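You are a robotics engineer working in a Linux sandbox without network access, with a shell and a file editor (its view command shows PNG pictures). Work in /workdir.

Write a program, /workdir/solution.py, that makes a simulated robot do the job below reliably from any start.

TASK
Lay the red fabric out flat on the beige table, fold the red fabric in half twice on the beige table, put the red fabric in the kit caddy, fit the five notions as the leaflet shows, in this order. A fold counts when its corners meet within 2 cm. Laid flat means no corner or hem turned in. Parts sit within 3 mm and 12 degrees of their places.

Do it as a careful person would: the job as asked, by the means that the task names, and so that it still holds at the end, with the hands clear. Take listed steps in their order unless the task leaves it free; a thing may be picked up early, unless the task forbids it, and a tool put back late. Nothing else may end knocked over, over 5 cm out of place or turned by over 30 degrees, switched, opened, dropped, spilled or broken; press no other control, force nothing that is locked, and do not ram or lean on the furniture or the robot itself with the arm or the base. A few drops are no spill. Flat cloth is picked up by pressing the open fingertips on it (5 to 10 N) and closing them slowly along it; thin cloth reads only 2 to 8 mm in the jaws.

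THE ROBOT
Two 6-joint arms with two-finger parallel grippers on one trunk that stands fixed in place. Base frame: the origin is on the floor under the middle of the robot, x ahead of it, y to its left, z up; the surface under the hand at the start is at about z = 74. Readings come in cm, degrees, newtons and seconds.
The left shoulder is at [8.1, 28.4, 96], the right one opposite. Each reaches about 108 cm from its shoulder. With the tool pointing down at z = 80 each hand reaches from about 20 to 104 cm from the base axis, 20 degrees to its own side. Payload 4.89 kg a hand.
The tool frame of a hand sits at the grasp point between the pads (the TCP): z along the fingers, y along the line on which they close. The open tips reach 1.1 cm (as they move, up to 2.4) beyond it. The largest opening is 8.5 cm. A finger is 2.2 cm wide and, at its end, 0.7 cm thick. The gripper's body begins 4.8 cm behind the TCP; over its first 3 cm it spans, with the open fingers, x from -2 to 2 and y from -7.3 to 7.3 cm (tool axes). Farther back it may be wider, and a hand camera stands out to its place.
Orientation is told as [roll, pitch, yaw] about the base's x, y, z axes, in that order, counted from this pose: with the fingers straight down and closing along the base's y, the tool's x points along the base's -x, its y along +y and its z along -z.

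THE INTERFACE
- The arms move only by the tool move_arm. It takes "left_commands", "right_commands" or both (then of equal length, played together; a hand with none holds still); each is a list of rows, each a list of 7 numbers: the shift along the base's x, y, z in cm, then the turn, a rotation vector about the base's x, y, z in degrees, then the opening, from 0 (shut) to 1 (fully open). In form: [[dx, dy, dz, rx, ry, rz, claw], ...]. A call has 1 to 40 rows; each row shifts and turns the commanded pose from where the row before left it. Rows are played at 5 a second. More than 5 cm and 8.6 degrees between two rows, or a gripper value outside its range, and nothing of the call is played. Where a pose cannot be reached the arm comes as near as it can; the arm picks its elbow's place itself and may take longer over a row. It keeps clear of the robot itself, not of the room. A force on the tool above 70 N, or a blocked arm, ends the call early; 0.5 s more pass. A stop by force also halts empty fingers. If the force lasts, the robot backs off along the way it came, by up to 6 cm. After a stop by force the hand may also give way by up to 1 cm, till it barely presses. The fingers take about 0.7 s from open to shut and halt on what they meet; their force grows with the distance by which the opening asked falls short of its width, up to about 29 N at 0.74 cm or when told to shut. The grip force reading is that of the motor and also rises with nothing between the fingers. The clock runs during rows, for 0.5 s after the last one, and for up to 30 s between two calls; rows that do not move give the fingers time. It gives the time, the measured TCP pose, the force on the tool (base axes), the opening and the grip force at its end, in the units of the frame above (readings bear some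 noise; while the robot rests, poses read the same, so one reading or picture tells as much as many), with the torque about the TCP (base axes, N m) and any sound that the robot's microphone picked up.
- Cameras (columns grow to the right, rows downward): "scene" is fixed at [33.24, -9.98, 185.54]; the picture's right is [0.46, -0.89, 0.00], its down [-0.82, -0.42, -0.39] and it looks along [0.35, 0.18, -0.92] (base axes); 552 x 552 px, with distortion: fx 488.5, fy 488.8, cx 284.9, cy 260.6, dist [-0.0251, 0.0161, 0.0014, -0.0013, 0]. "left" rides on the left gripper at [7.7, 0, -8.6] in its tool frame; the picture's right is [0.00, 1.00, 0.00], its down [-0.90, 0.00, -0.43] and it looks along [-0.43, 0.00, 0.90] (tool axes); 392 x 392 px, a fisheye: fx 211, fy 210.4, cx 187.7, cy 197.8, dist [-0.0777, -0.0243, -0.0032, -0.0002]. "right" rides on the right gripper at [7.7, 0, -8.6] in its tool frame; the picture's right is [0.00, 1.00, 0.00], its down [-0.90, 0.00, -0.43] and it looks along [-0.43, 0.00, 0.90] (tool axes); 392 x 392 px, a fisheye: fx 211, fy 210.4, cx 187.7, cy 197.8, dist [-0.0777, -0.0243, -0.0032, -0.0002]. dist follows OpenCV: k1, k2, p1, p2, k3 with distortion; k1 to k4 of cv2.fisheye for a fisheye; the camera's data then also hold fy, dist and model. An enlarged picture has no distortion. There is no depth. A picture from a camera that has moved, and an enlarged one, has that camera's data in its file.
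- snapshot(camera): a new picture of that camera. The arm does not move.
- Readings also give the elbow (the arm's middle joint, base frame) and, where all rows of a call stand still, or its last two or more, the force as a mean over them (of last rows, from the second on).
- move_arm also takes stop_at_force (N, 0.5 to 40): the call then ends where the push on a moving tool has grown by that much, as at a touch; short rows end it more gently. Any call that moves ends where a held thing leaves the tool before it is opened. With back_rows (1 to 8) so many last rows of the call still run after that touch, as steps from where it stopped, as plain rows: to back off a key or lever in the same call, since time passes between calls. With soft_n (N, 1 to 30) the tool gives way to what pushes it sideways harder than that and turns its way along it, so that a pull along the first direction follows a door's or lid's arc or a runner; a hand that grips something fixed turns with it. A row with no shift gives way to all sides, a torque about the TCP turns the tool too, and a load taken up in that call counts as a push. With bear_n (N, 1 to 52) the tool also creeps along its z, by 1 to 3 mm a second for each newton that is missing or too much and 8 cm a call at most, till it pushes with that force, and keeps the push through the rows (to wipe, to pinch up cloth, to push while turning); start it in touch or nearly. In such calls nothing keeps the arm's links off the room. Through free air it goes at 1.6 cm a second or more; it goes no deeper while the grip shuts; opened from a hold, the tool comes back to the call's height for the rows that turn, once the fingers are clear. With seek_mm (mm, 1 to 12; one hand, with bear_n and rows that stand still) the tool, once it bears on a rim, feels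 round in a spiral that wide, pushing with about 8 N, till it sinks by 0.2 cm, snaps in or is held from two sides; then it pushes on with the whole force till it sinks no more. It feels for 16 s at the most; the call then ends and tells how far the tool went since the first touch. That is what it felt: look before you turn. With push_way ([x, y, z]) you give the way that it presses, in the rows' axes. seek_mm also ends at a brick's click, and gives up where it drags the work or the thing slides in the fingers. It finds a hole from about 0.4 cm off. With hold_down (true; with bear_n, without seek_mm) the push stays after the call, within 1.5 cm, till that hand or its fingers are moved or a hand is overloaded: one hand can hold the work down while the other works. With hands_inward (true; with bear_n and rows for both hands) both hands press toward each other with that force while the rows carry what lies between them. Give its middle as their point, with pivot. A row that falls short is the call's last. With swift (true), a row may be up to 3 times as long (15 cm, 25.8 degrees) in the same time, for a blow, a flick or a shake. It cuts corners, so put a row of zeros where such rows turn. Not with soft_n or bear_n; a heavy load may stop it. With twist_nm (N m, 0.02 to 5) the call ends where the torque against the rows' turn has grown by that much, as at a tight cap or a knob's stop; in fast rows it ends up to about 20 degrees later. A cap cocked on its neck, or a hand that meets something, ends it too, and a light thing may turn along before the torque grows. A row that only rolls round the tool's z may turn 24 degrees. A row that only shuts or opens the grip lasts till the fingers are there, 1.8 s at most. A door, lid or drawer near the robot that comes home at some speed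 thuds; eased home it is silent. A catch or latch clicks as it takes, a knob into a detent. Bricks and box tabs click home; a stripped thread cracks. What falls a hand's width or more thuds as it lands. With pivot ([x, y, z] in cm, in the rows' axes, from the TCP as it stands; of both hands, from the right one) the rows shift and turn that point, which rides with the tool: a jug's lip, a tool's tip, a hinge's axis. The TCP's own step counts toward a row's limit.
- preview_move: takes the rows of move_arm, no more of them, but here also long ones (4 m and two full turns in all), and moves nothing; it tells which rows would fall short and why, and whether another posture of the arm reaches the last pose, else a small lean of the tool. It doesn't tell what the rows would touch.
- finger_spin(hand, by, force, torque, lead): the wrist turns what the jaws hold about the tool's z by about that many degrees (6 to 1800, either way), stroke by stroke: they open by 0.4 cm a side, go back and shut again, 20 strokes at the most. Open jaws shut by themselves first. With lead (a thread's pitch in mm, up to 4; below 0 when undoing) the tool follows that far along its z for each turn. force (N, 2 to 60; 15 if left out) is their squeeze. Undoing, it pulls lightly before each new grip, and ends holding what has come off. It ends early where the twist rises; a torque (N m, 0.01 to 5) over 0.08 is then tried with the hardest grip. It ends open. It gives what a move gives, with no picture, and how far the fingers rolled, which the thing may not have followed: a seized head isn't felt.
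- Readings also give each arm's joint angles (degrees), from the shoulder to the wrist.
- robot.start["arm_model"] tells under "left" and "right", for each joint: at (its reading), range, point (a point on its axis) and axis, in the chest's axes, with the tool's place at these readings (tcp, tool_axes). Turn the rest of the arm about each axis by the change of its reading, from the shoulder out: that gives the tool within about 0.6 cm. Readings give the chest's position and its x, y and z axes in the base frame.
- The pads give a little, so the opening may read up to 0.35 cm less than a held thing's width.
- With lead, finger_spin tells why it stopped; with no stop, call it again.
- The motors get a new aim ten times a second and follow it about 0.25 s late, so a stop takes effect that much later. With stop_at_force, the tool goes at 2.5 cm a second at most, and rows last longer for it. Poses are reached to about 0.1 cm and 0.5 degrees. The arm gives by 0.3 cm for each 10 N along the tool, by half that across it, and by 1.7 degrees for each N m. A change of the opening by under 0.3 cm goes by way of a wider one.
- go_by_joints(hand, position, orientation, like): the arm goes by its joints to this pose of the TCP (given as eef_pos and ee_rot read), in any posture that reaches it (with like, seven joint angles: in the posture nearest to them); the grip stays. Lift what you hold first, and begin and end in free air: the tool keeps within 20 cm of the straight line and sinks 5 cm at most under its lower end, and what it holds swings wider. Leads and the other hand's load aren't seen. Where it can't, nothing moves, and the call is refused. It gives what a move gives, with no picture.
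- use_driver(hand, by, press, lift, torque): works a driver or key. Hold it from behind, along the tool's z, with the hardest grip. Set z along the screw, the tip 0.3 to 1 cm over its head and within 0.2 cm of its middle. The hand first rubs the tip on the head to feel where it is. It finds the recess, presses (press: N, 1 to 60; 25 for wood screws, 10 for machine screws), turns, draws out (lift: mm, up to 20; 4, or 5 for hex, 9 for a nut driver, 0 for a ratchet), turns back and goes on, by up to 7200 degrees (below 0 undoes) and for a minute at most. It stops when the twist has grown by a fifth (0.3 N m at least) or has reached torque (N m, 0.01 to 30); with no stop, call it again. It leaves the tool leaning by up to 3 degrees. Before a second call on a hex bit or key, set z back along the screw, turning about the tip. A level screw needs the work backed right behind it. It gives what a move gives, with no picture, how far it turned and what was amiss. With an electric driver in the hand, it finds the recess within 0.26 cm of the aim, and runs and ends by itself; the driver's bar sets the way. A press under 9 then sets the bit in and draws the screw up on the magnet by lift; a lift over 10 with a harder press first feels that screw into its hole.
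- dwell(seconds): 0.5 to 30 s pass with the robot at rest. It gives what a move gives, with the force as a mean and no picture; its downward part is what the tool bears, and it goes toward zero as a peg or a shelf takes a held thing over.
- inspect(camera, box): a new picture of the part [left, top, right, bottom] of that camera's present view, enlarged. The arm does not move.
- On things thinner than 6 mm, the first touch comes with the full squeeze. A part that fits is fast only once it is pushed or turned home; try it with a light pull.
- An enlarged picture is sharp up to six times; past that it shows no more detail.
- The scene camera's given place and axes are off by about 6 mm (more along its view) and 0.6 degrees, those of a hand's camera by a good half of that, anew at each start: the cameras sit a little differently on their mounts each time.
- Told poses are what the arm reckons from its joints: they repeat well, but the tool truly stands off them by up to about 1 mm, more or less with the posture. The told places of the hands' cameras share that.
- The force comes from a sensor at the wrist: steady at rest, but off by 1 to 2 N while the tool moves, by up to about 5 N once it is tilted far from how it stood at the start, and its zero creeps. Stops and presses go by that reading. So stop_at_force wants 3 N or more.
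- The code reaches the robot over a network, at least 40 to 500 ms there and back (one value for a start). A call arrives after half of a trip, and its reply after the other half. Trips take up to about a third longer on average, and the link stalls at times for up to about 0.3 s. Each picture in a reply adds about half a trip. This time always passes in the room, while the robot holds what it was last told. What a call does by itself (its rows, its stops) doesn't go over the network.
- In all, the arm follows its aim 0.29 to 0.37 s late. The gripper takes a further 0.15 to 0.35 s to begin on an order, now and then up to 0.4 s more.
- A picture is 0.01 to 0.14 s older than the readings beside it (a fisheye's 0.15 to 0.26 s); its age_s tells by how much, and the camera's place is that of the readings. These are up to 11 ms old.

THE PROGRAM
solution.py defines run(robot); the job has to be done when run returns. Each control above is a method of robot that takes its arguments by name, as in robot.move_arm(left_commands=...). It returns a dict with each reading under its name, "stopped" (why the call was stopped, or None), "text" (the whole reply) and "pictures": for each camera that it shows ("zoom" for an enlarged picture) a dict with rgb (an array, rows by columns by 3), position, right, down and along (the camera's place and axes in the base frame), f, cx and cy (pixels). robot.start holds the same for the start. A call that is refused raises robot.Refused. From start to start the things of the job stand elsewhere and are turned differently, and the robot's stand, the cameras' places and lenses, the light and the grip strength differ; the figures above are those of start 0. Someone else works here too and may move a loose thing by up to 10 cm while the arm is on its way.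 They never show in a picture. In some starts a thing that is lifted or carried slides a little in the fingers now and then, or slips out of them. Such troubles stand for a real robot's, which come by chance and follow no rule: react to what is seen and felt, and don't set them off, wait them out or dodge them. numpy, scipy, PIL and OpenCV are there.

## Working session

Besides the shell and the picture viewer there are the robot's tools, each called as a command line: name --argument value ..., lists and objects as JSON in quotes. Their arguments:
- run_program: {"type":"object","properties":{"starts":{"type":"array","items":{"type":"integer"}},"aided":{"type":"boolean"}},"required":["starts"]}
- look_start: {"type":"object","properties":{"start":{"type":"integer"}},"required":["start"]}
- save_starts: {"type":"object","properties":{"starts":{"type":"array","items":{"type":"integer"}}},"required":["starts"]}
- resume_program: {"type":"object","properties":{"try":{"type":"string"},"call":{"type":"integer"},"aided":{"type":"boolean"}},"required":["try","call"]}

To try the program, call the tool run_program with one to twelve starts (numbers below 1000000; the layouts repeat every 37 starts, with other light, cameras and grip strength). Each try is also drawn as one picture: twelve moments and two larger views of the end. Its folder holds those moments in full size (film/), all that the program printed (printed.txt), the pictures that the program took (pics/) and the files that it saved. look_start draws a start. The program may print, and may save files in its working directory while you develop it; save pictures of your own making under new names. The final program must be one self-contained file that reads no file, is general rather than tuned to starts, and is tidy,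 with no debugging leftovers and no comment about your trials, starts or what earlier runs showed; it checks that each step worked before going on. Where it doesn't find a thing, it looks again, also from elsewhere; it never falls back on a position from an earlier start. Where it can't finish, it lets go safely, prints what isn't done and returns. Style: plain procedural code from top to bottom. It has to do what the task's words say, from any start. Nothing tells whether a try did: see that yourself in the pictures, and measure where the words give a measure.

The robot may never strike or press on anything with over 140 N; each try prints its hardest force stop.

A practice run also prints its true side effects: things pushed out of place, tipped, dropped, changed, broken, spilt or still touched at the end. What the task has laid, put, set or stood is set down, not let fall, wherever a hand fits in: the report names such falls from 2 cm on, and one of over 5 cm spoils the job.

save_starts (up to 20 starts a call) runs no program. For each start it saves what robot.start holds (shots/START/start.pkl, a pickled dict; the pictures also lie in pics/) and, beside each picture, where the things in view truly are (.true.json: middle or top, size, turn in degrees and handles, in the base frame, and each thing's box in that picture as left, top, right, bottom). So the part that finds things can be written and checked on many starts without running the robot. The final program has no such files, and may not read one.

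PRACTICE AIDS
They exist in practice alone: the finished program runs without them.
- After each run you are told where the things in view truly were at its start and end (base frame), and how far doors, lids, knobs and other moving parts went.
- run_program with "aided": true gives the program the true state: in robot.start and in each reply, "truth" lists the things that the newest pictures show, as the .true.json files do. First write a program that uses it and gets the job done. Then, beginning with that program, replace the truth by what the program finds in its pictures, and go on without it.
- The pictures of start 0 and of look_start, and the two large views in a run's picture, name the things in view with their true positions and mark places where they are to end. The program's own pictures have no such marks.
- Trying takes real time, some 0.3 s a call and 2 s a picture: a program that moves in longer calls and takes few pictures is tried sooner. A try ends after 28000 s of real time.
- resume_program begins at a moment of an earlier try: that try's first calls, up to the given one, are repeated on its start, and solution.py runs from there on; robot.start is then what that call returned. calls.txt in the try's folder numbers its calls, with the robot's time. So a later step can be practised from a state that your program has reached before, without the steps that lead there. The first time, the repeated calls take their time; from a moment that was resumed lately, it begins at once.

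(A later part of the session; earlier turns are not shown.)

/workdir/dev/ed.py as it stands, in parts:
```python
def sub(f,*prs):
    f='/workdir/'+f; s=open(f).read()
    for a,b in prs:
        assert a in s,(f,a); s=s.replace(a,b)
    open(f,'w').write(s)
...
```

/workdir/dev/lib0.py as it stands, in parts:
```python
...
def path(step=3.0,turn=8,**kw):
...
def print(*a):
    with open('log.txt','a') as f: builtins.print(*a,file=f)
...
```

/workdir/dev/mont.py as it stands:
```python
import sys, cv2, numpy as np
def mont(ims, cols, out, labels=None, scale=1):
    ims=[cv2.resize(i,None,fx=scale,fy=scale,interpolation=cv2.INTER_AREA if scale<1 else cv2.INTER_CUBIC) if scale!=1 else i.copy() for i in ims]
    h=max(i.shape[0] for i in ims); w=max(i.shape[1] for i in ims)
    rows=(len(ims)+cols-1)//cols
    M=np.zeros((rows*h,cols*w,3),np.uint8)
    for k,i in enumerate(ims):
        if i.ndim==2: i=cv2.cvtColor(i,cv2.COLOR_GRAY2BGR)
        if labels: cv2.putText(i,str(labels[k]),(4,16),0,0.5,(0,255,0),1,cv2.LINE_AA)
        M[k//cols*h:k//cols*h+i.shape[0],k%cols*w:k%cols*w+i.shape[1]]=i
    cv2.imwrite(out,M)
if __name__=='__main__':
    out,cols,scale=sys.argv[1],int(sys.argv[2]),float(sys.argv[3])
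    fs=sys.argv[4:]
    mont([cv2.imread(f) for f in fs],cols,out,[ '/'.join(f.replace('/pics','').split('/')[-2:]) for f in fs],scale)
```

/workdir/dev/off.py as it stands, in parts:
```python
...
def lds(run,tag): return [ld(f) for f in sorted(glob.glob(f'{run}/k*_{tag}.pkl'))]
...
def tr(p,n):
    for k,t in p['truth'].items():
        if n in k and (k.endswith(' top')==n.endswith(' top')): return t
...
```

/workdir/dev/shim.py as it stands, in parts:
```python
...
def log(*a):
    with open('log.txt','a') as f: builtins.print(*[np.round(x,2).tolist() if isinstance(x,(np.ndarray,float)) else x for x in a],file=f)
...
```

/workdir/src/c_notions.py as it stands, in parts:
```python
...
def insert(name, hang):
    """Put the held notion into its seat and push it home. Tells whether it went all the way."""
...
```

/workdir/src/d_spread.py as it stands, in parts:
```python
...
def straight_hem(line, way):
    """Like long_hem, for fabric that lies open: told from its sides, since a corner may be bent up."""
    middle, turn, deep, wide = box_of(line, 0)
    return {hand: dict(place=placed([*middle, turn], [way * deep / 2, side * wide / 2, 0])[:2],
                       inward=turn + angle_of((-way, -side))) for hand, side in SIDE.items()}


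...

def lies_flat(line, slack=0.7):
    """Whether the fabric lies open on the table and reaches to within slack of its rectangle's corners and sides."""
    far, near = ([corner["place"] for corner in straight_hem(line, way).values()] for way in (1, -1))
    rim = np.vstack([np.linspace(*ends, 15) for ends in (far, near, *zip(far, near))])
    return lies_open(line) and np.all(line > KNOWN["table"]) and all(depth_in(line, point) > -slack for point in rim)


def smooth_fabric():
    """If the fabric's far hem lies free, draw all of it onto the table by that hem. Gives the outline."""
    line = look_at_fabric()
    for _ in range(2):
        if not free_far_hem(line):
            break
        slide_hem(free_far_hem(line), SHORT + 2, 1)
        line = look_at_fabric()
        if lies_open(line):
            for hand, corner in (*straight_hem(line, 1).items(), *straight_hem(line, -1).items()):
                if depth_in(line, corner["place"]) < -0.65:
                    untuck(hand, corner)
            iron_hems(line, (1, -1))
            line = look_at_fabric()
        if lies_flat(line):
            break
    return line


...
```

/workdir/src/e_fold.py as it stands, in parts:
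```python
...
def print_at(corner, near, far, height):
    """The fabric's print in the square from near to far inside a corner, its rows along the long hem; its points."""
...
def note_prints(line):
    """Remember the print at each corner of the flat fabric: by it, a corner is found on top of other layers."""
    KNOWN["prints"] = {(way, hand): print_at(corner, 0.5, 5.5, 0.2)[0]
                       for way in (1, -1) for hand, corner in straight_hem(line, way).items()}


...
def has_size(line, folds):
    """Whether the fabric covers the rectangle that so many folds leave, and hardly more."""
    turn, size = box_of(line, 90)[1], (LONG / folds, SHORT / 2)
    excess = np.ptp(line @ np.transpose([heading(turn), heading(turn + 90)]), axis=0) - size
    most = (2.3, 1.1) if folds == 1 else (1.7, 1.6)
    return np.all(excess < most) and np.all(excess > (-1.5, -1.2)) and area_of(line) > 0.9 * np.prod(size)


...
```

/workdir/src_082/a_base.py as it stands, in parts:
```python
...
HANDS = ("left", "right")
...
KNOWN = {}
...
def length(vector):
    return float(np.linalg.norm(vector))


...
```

```bash
cd /workdir/dev; cat cv_.py; cat > tp.py <<'E'
from off import *
import re
ims=[];lab=[];R=[]
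for d in sorted(glob.glob('/workdir/runs/07[246]*')+glob.glob('/workdir/runs/08[34]*')):
    L=open(d+'/log.txt').read().split('\n'); P={p['call']:p for p in lds(d,'fab')}
    if not P: continue
    ev=[(l.split()[1],int(l.split()[2][1:]),l) for l in L if l.startswith(('> spread_fabric','> has_size','> scoop'))]
    for i,(n,c,l) in enumerate(ev):
        if n!='spread_fabric' or i+2>=len(ev) or ev[i+1][0]!='scoop' or ev[i+2][0]!='has_size': continue
        p,q=P.get(c),P.get(ev[i+2][1])
        if p is None or q is None or not q['truth']: continue
        KNOWN['table']=np.array(p['known']['table']); KNOWN['view']=p; note_prints(p['line'])
        full={h:print_at(straight_hem(p['line'],-1)[h],-1,5.5,0.2)[0] for h in HANDS}
        KNOWN['view']=q
        if not has_size(q['line'],1): continue
        C0=np.array(tr(p,'red fabric')['own_corners']); C=np.array(tr(q,'red fabric')['own_corners'])
        for h in HANDS:
            k=np.linalg.norm(C0[:,:2]-straight_hem(p['line'],-1)[h]['place'],axis=1).argmin()
            corner=straight_hem(q['line'],1)[h]
            shown,points=print_at(corner,-4,9.5,0.4); T=KNOWN['prints'][-1,h]
            like=cv2.matchTemplate(shown[5:,5:],T,cv2.TM_CCOEFF_NORMED); b=np.unravel_index(like.argmax(),like.shape)
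            if like[b]<0.88: continue
            got=shown[5:,5:][b[0]:b[0]+50,b[1]:b[1]+50]
            z=lambda a:(a-a.mean())/a.std(); D=z(got)-z(T); I,J=np.indices(T.shape)
            tip=np.sqrt((D[I+J<14]**2).mean())
            err=length(C[k,:2]-points[b][:2])
            if min(b)>=10:
                g=shown[b[0]-10:b[0]+55,b[1]-10:b[1]+55]; im=np.hstack([full[h],g]); im=cv2.cvtColor(cv2.resize(np.clip(im*255,0,255).astype(np.uint8),None,fx=1.6,fy=1.6),cv2.COLOR_GRAY2BGR)
            else: im=np.zeros((104,208,3),np.uint8)
            R.append((tip,like[b],err,k,d[-12:],h,im))
R.sort(key=lambda r:-r[0]); print(len(R))
for i,r in enumerate(R):
    if i<16 or r[2]>1.1: print(i,'%.2f %.2f err %.1f c%d'%r[:4],*r[4:6]); ims.append(r[6]); lab.append('%.2f e%.1f c%d'%(r[0],r[2],r[3]))
mont(ims,6,'/workdir/v/a.png',lab)
E
python3 tp.py
```

```text
from off import *
import glob
# right near corner before fold 1, and right far corner afterwards
ims=[];lab=[]
for a in sys.argv[1:]:
  r=glob.glob('/workdir/runs/%s'%a)[0]; P=[p for p in sorted(lds(r,'fab'),key=lambda p:p['call']) if p['line'] is not None and p['known']['table'] is not None]
  A=[area_of(p['line']) for p in P]; i=[k for k in range(1,len(P)) if 600<A[k]<760 and A[k-1]>1200][0]
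  C=np.array(tr(P[i-1],'red fabric')['own_corners']); nr=(C[:,0]+C[:,1]).argmin()
  for p in P[i-3:i+2]:
    C=np.array(tr(p,'red fabric')['own_corners']); c=C[nr,:2]; pts=grid(c-(6,4),c+(6,8),0.3,0.05); im=bgr(sample(p,p['rgb'],pts))
    for q in C: cv2.circle(im,(int((q[1]-c[1]+4)*20),int((q[0]-c[0]+6)*20)),2,(0,255,0),-1)
    ims.append(im); lab.append('%s #%d z%.1f'%(r[-3:],p['call'],C[nr,2]-74))
mont(ims,5,'/workdir/v/a.png',lab)
98
0 1.03 0.92 err 1.3 c0 /084_start28 right
1 0.72 0.94 err 0.6 c1 /083_start26 left
2 0.69 0.92 err 2.0 c3 /083_start30 right
3 0.68 0.95 err 2.0 c3 /084_start30 right
4 0.63 0.98 err 0.8 c3 072_start149 right
5 0.58 0.96 err 0.7 c3 084_start128 right
6 0.53 0.95 err 0.4 c1 076_start152 left
7 0.53 0.97 err 0.7 c2 072_start130 left
8 0.51 0.96 err 3.6 c3 076_start153 right
9 0.50 0.93 err 0.1 c1 074_start153 left
10 0.50 0.96 err 0.8 c1 /083_start31 left
11 0.49 0.95 err 0.4 c3 /084_start26 right
12 0.48 0.91 err 0.3 c1 084_start149 left
13 0.47 0.98 err 0.5 c3 /084_start23 right
14 0.47 0.96 err 0.7 c2 /083_start30 left
15 0.47 0.96 err 0.9 c2 072_start120 left
46 0.29 0.94 err 3.2 c3 /084_start24 right
67 0.22 0.99 err 1.7 c3 /083_start22 right
```

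View /workdir/v/a.png

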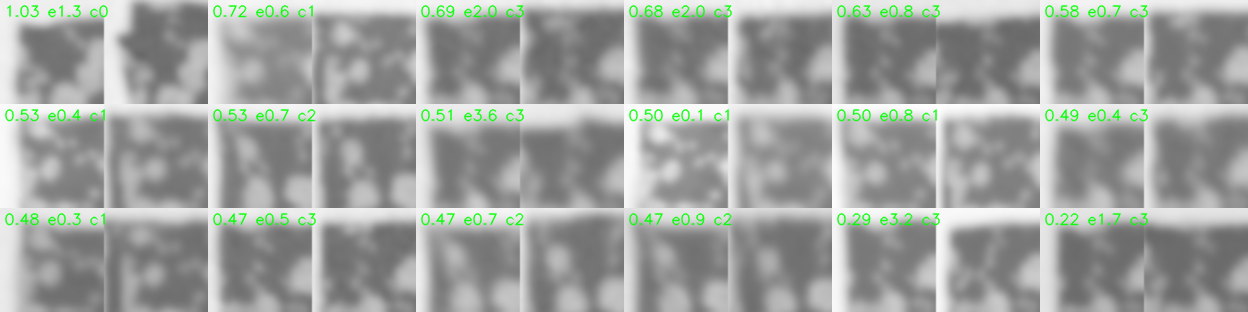

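```bash
cd /workdir; python3 - <<'E'
import sys; sys.path.insert(0,'dev')
from ed import *
sub('src/d_spread.py',("def lies_flat(line, slack=0.7):","def lies_flat(line, slack=0.8):"),('corner["place"]) < -0.65:','corner["place"]) < -0.75:'))
E
sed -n 1,95p src/a_base.py; cat src/c_notions.py
```

```text
"""Lay the red fabric flat, fold it twice, put it in the kit caddy and fit the five notions.

Lengths are in cm, angles in degrees, places in the robot's base frame.
"""
import re

import cv2
import numpy as np
from scipy import ndimage
from scipy.optimize import least_squares
from scipy.spatial.transform import Rotation

HANDS = ("left", "right")
SIDE = {"left": 1, "right": -1}
TABLE = 74.0
WIDE = 8.5
UP = np.array([0.0, 0.0, 1.0])

# What the program knows so far: the robot, its last readings and the places it has found.
KNOWN = {}


# ---------------------------------------------------------------- geometry

def rpy(roll=0, pitch=0, yaw=0):
    return Rotation.from_euler("xyz", [roll, pitch, yaw], degrees=True)


def heading(angle):
    """Level unit vector (x, y) at that angle from the base's x."""
    return np.array([np.cos(np.radians(angle)), np.sin(np.radians(angle))])


def angle_of(vector):
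    return float(np.degrees(np.arctan2(vector[1], vector[0])))


def wrap(angle, period=360, middle=0):
    return (angle - middle + period / 2) % period - period / 2 + middle


def length(vector):
    return float(np.linalg.norm(vector))


def above(xy, height):
    """The point that high over the table top."""
    return np.array([xy[0], xy[1], TABLE + height])


def lean(toward, tilt, yaw):
    """Tool orientation: turned by yaw, then tilted so that the fingers point toward an angle."""
    return Rotation.from_rotvec([*(tilt * heading(toward - 90)), 0], degrees=True) * rpy(yaw=yaw)


def placed(pose, points):
    """Points given in a thing's own frame, for the thing at pose (x, y, turn)."""
    return rpy(yaw=pose[2]).apply(points) + [pose[0], pose[1], 0]


def tip_reach(gap):
    """How far the fingertips stand beyond the TCP at that opening."""
    return 2.4 - 5.7 * (1 - np.sqrt(1 - (gap / 11.4 - 0.1) ** 2))


# ---------------------------------------------------------------- moving

def position(hand):
    return np.array(KNOWN["readings"][hand + "_eef_pos"], float)


def orientation(hand):
    return rpy(*KNOWN["readings"][hand + "_ee_rot"])


def opening(hand):
    return KNOWN["readings"][hand + "_opening"]


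def tilt_and_yaw(hand, turned):
    """An orientation as a level rotation vector and a yaw that lies within the wrist's range."""
    _, _, z, w = turned.as_quat()
    yaw = wrap(np.degrees(2 * np.arctan2(z, w)), middle=-15 * SIDE[hand])
    return np.array([*(turned * rpy(yaw=-yaw)).as_rotvec(degrees=True)[:2], yaw])


def rows_through(ways, step, turn):
    """Rows from where the hands are through their waypoints, and the pose that each row ends at."""
    now = {hand: (position(hand), orientation(hand), KNOWN["gap"][hand]) for hand in ways}
    rows, poses = {hand: [] for hand in ways}, {hand: [] for hand in ways}
    for index in range(max(map(len, ways.values()))):
        legs, count = {}, 1
        for hand, way in ways.items():
            given = way[index] if index < len(way) else ()
            given = (given if isinstance(given, tuple) else (given,)) + (None,) * 3

# ---------------------------------------------------------------- finding the notions

def tint_map(picture, name, points, tint):
    """Which points show the tint. The thimble mirrors the wood it stands on and is much like the tape measure."""
    colour = sample(picture, picture["colour"], points)
    if name != "thimble":
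        return tinted(colour, tint)
    hidden = np.zeros(picture["rgb"].shape[:2], np.uint8)
    if "tape measure" in KNOWN["places"]:
        middle = KNOWN["places"]["tape measure"]
        shape = [above(middle + 2.9 * heading(angle), z) for angle in range(0, 360, 30) for z in (0, 3.4)]
        cv2.fillConvexPoly(hidden, cv2.convexHull(project(picture, shape).clip(-9999, 9999).astype(np.int32)), 1)
    return (tinted(colour, tint) | tinted(colour, BRASS_ON_WOOD)) & (sample(picture, hidden, points) < 0.5)


def survey_notions(shift=0):
    """Rough places of the loose notions: where most views agree on each one's tint."""
    caddy = KNOWN["caddy"][:2]
    pictures = []
    for offset in ((-2, -25), (10, -18), (-2, -6), (-2, 8), (12, 20), (-2, 28)):
        hover("left", above(caddy + offset + (shift, 0), 18), rpy())
        pictures.append(snapshot("left"))
    for name, notion in NOTIONS.items():
        if name in KNOWN["fitted"]:
            continue
        votes, tint = 0, TOMATO if name == "pincushion" else notion["tint"]
        for height in (notion["mark"], notion["mark"] / 2 + 0.5):
            points = grid((KNOWN["table"][0], caddy[1] - 60), caddy + (26, 50), height, 0.2)
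            votes += sum(tint_map(picture, name, points, tint) & in_view(picture, points) for picture in pictures)
        votes = ndimage.gaussian_filter(votes.astype(float), 2 * notion["radius"] + 1)
        if votes.max() > 0.8:
            KNOWN["places"][name] = points.reshape(-1, 3)[votes.argmax(), :2]


def on_caddy(place):
    x, y, _ = rpy(yaw=-KNOWN["caddy"][2]).apply([*(place - KNOWN["caddy"][:2]), 0])
    return x > -4 and abs(y) < HALF_WIDTH


def mark_height(name, place):
    """About how high a notion's tinted part is if it stands at that place."""
    return NOTIONS[name]["mark"] + STRIP_TOP * on_caddy(place)


def tinted_outline(picture, name, near):
    """Outline, on the plane of its mark, of the patch that has the notion's tint and size; or None."""
    points = grid(near - 14, near + 14, mark_height(name, near), 0.05)
    tint = on_caddy(near) and NOTIONS[name].get("on_wood") or NOTIONS[name]["tint"]
    shown = tint_map(picture, name, points, tint) & (points[..., 0] > KNOWN["table"][0] - 2)
    shown = cv2.morphologyEx(shown.astype(np.uint8), cv2.MORPH_OPEN, np.ones((3, 3)))
    shown = cv2.morphologyEx(shown, cv2.MORPH_CLOSE, np.ones((9, 9)))
    contours, _ = cv2.findContours(shown, cv2.RETR_EXTERNAL, cv2.CHAIN_APPROX_SIMPLE)
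    hulls = [(points[0, 0, :2] + 0.05 * cv2.convexHull(contour)[:, 0, ::-1]).astype(np.float32)
             for contour in contours]
    least, most = NOTIONS[name]["area"]
    hulls = [hull for hull in hulls if least < cv2.contourArea(hull) < most]
    return min(hulls, key=lambda hull: length(middle_of(hull) - near), default=None)


def middle_of(polygon):
    moments = cv2.moments(polygon)
    return np.array([moments["m10"], moments["m01"]]) / moments["m00"]


def cap_direction(name, middle, views):
    """If a pen-shaped notion lies on its side, the angle from its foot to its white end; else None."""
    notion = NOTIONS[name]
    moments = [cv2.moments(hull) for _, hull in views]
    first, second = (angle_of((each["mu20"] - each["mu02"], 2 * each["mu11"])) / 2 for each in moments)
    if "barrel" not in notion or abs(wrap(first - second, 180)) > 25:
        return None

    def whiteness(angle):
        beyond = [[middle + [*(along * heading(angle) + across * heading(angle + 90)), 0]
                   for along in notion["barrel"] / 2 + np.linspace(0.6, 1.6, 11)]
                  for across in (-notion["radius"] - 0.4, 0, notion["radius"] + 0.4)]
        return sum(np.median(sample(picture, picture["rgb"][..., 2], beyond), 1) @ (-1, 2, -1) for picture, _ in views)

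    axis = (first + wrap(second, 180, first)) / 2
    return max((axis, axis + 180), key=whiteness)


def ground_level(picture, place, radius):
    """How high the ground around a place is: that of the dark mat, of the table or in between."""
    ring = np.array([[above(place + radius * heading(angle), MAT_TOP) for angle in range(0, 360, 10)]])
    colour = sample(picture, picture["colour"], ring)[0]
    ground = colour[colour.min(1) > 0.72 * colour.max(1)]
    return MAT_TOP * (np.mean((ground[:, 2] > 1.06 * ground[:, 0]) & (ground.max(1) < 120)) if len(ground) else 0.5)


def sight_notion(name):
    """Look at a notion from two sides. Gives the middle of its tinted part and the ground's height, or None."""
    near, views, sightings = KNOWN["places"][name], [], []
    for side in (-6, 6):
        hover("left", above(near + (0, side), 11), rpy())
        picture = close_up("left", above(near, 2.5), (4, 4, 3))
        hull = tinted_outline(picture, name, near)
        if hull is None or length(middle_of(hull) - near) > 2:
            hull = tinted_outline(snapshot("left"), name, near)
            if hull is None:
                del KNOWN["places"][name]
            else:
                KNOWN["places"][name] = middle_of(hull)
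            return None
        views.append((picture, hull))
        sightings.append((picture, above(middle_of(hull), mark_height(name, near))))
    middle = crossing(sightings)
    KNOWN["places"][name], KNOWN["lying"][name] = middle[:2], cap_direction(name, middle, views)
    foot = middle[2] - TABLE - NOTIONS[name]["mark" if KNOWN["lying"][name] is None else "radius"]
    if foot > 1:
        return middle, min(foot, STRIP_TOP)
    return middle, ground_level(picture, middle[:2], NOTIONS[name]["radius"] + 0.5)


def find_notion(name):
    for attempt in range(6):
        if name not in KNOWN["places"]:
            survey_notions(shift=2 * attempt)
        sighting = name in KNOWN["places"] and sight_notion(name)
        if sighting:
            return sighting
    raise RuntimeError(f"the {name} wasn't found")


# ---------------------------------------------------------------- handling the notions

def obstacles(name):
    """Rows of x, y, radius and height for all that stands near the notions, but for this one."""
    found = [[*seat_of("thimble"), 0.8, TRAY_RIM]] + [[*place, 3.5, 3.5] for place in KNOWN["heap"]]
    for x in np.arange(-3, 24.1, 1.5):
        for y in np.linspace(1 - HALF_WIDTH, HALF_WIDTH - 1, 18):
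            found.append([*placed(KNOWN["caddy"], [x, y, 0])[:2], 1.1, STRIP_TOP if x < 4 else TRAY_RIM])
    for neighbour in set(KNOWN["places"]) - {name}:
        place, notion, cap = KNOWN["places"][neighbour], NOTIONS[neighbour], KNOWN["lying"].get(neighbour)
        foot = SEAT_FLOOR if neighbour in KNOWN["fitted"] else MAT_TOP
        if cap is None:
            found.append([*place, notion["radius"], foot + notion["height"]])
        else:
            found += [[*place + along * heading(cap), notion["radius"], foot + 2 * notion["radius"]]
                      for along in range(-2, 5)]
    return np.array(found)


def seat_of(name):
    return placed(KNOWN["caddy"], [0, NOTIONS[name]["seat"], 0])[:2]


def hand_room(things, place, turned, gap):
    """Least distance from the things to the fingers, the gripper's body and its camera at that pose."""
    shape = [(x, y, z) for x in (-5, -7.5, -10) for y in (-2.5, 0, 2.5) for z in (6.5, 11)]
    for back in np.arange(0, 14, 0.5):
        wide = np.interp(back, (3.4, 3.5, 10, 10.5), (1.15, 2, 2, 4))
        spread = min(gap / 2 + 0.8 + 0.17 * back + 0.7 * max(back - 3.2, 0), 7.3)
        shape += [(x, y, back - tip_reach(gap)) for x in (-wide, 0, wide) for y in np.linspace(-spread, spread, 9)]
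    points = place + turned.apply(shape)
    beside = np.linalg.norm(points[:, None, :2] - things[:, :2], axis=2) - things[:, 2]
    return np.maximum(beside, points[:, 2:] - TABLE - things[:, 3]).min()


def holds(name):
    return -0.8 < opening("left") - 2 * NOTIONS[name]["radius"] < 0.25


def let_go(gap):
    move({"left": [(None, None, gap)]}, rest=2)
    move({"left": [position("left") + 3 * UP]}, step=0.8)
    move({"left": [above(position("left"), 12)]})


def grip_notion(name, place, turned, gap):
    """Come down over a notion and close on it. Tells whether the jaws hold something of its width."""
    move({"left": [(above(place, 12), turned, gap), place + 2.5 * UP]}, rest=1)
    if move({"left": [place + 0.3 * UP]}, step=0.5, stop_at_force=5):
        move({"left": [above(place, 12)]})
        return False
    move_exactly("left", place, turned)
    move({"left": [(None, None, gap - 0.6), (None, None, gap - 1.2), (None, None, 0)]}, rest=2)
    if holds(name):
        return True
    let_go(gap)
    return False


def plan_grip(name, middle, ground):
    """The grip with most room: that room, the pose, and the TCP's height over the foot once upright."""
    notion, things, cap = NOTIONS[name], obstacles(name), KNOWN["lying"][name]
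    gap, reach = 2 * notion["radius"] + 1.2, tip_reach(2 * notion["radius"])
    if cap is None:
        hang = notion["grip"] + reach
        grips = [((above(middle, ground + hang), rpy(yaw=yaw), gap), hang)
                 for yaw in sorted(range(-45, 135, 15), key=lambda yaw: abs(yaw - 90))]
    else:
        grips = []
        for tilt, flip in ((45, 0), (30, 0), (20, 180)):
            turned, axis = lean(cap, -tilt, cap + flip), ground + 0.85 + 0.5 * np.sin(np.radians(tilt))
            place = above(middle[:2] + 1.3 * heading(cap), axis) + (reach - 0.4) * turned.apply(UP)
            hang = notion["barrel"] / 2 + 1.3 + (reach - 0.4) * np.sin(np.radians(tilt))
            if reachable({"left": [(above(place, 12), turned), place]}):
                grips.append(((place, turned, gap), hang))
    if not grips:
        raise RuntimeError(f"the {name} lies out of reach")
    return max(((hand_room(things, *pose), pose, hang) for pose, hang in grips), key=lambda grip: min(grip[0], 0.8))


def carry(name, hang, goal, height, turned):
    """Carry the held notion till its foot is that high over goal, keeping it as low as the way allows."""
    things, start = obstacles(name), position("left")[:2]
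    margin = things[:, 2] + NOTIONS[name]["radius"] + 1 + 0.35 * things[:, 3]

    def route(via):
        stops = np.vstack([np.linspace(first, last, int(length(last - first) / 1.5) + 2)
                           for first, last in ((start, via), (via, goal))])
        close = np.linalg.norm(stops[:, None] - things[:, :2], axis=2) < margin
        return np.column_stack([stops, np.max(close * (things[:, 3] + 0.4), axis=1) + 0.8])

    vias = [(start + goal) / 2 + (x, y) for x in range(-12, 13, 4) for y in range(-12, 13, 6)]
    best = min((route(via) for via in vias if KNOWN["table"][0] + 3 < via[0] < KNOWN["caddy"][0] + 9),
               key=lambda stops: np.sum(1 + np.maximum(stops[:, 2] - 3, 0) ** 2))
    way = [(above(stop, stop[2] + hang), turned) for stop in best]
    move({"left": [way[0][0], *way, above(goal, height + hang)]}, step=2, rest=1)
    return holds(name)


def free_spots(name):
    """Level places for a notion that are out of the fabric's way and clear of all else, the nearest first."""
    things, front, middle = obstacles(name), KNOWN["table"][0], KNOWN["mat"]
    spots = [np.array([front + x, middle + y]) for x in (5, 7, 9) for y in range(-10, 12, 2)]
    spots += [np.array([front + x, middle + y]) for x in range(6, 30, 4) for y in range(20, 42, 4)]
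    wanted = NOTIONS[name]["radius"] + np.where(things[:, 2] == 1.1, 1.8, 3.5)
    roomy = [spot for spot in spots if np.all(np.linalg.norm(things[:, :2] - spot, axis=1) - things[:, 2] > wanted)]
    return sorted(roomy, key=lambda spot: length(spot - position("left")[:2]))


def set_down(name, hang):
    """Lower the held notion till it stands, and let go of it. If it has slipped out on the way, look for it."""
    if holds(name):
        move({"left": [above(position("left"), hang - 1)]}, step=0.15, stop_at_force=3)
    held = holds(name)
    KNOWN["places"][name], KNOWN["lying"][name] = position("left")[:2], None
    let_go(2 * NOTIONS[name]["radius"] + 1.2)
    if not held:
        del KNOWN["places"][name]
        find_notion(name)


def set_aside(name, hang):
    carry(name, hang + 1.2, free_spots(name)[0], 0.8, rpy(yaw=90))
    set_down(name, hang)


def stand_up(name, hang):
    """Turn the held notion, which lay on its side, upright and stand it on a free spot."""
    things, cap = obstacles(name), KNOWN["lying"][name]
    move({"left": [above(position("left"), 12)]}, step=2)
    for spot, toward in [(spot, toward) for spot in free_spots(name) for toward in (-20, -50, 10, -90)]:
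        turned = lean(toward, 90, toward - cap) * orientation("left")
        ways = {"left": [(above(spot, 9 + hang), turned), above(spot, 1.2 + hang)]}
        if hand_room(things, above(spot, hang), turned, 4) > 1.5 and reachable(ways):
            move(ways, step=2.5, rest=1)
            set_down(name, hang)
            return
    raise RuntimeError(f"there is no room to stand the {name} up")


def take_notion(name, make_room=True):
    """Find a notion and pick it up, upright. Gives the TCP's height over its foot."""
    for attempt in range(8):
        middle, ground = find_notion(name)
        room, pose, hang = plan_grip(name, middle, ground)
        near = sorted((length(place - middle[:2]) - NOTIONS[neighbour]["radius"], neighbour)
                      for neighbour, place in KNOWN["places"].items() if neighbour not in (name, *KNOWN["fitted"]))
        if make_room and attempt < 3 and room < 0.1 and near and near[0][0] < 7:
            set_aside(near[0][1], take_notion(near[0][1], make_room=False))
        elif grip_notion(name, *pose):
            if KNOWN["lying"][name] is None:
                return hang
            stand_up(name, hang)
    raise RuntimeError(f"the {name} couldn't be picked up")


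def insert(name, hang):
    """Put the held notion into its seat and push it home. Tells whether it went all the way."""
    entry, floor = (TRAY_RIM, STRIP_TOP) if name == "thimble" else (STRIP_TOP, SEAT_FLOOR)
    turned = rpy(yaw=KNOWN["caddy"][2] + 90)

    def proud():
        return position("left")[2] - TABLE - hang - floor

    if not carry(name, hang, seat_of(name), entry + 1.2, turned):
        return False
    move_exactly("left", above(seat_of(name), entry + 1.2 + hang), turned)
    move({"left": [above(position("left"), floor - 1 + hang)]}, step=0.15, stop_at_force=8)
    if holds(name) and proud() > 0.4:
        KNOWN["readings"] = KNOWN["robot"].move_arm(left_commands=[[0] * 7] * 5, bear_n=9, seek_mm=4)
    return holds(name) and abs(proud()) < 0.55


def sits_in_seat(name):
    """Look whether a notion sits in its seat, and note it as fitted if so."""
    find_caddy(hidden=[name])
    middle, _ = find_notion(name)
    if length(middle[:2] - seat_of(name)) < 0.65 and middle[2] - TABLE < NOTIONS[name]["seated"]:
        KNOWN["fitted"].append(name)
        KNOWN["lying"][name] = None
    return name in KNOWN["fitted"]


def fit_notion(name):
    """Fit a notion into its seat. After a miss it is first stood on a free spot, where it comes level again."""
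    for _ in range(5):
        hang = take_notion(name)
        if insert(name, hang) or not holds(name):
            KNOWN["places"][name] = position("left")[:2]
            let_go(2 * NOTIONS[name]["radius"] + 0.6)
            if sits_in_seat(name):
                return
            hang = take_notion(name)
        set_aside(name, hang)
        find_caddy()
    raise RuntimeError(f"the {name} wouldn't go into its seat")


def clear_table():
    """Set aside the notions that stand where the fabric is to be spread."""
    survey_notions()
    for name in NOTIONS:
        if name not in KNOWN["places"]:
            find_notion(name)
    for _ in range(10):
        name = min(KNOWN["places"], key=lambda name: KNOWN["places"][name][1] - NOTIONS[name]["radius"])
        if KNOWN["places"][name][1] - NOTIONS[name]["radius"] > KNOWN["mat"] - 16:
            return
        set_aside(name, take_notion(name))
```

```bash
cd /workdir; cp -r src src_087; cat src/*.py > solution.py; python3 -m pyflakes solution.py 2>&1 | head; awk 'length>120' solution.py; python3 -c "import solution; print(len(open('solution.py').readlines()))"
```

```text
python3.13: No module named pyflakes
1598
```

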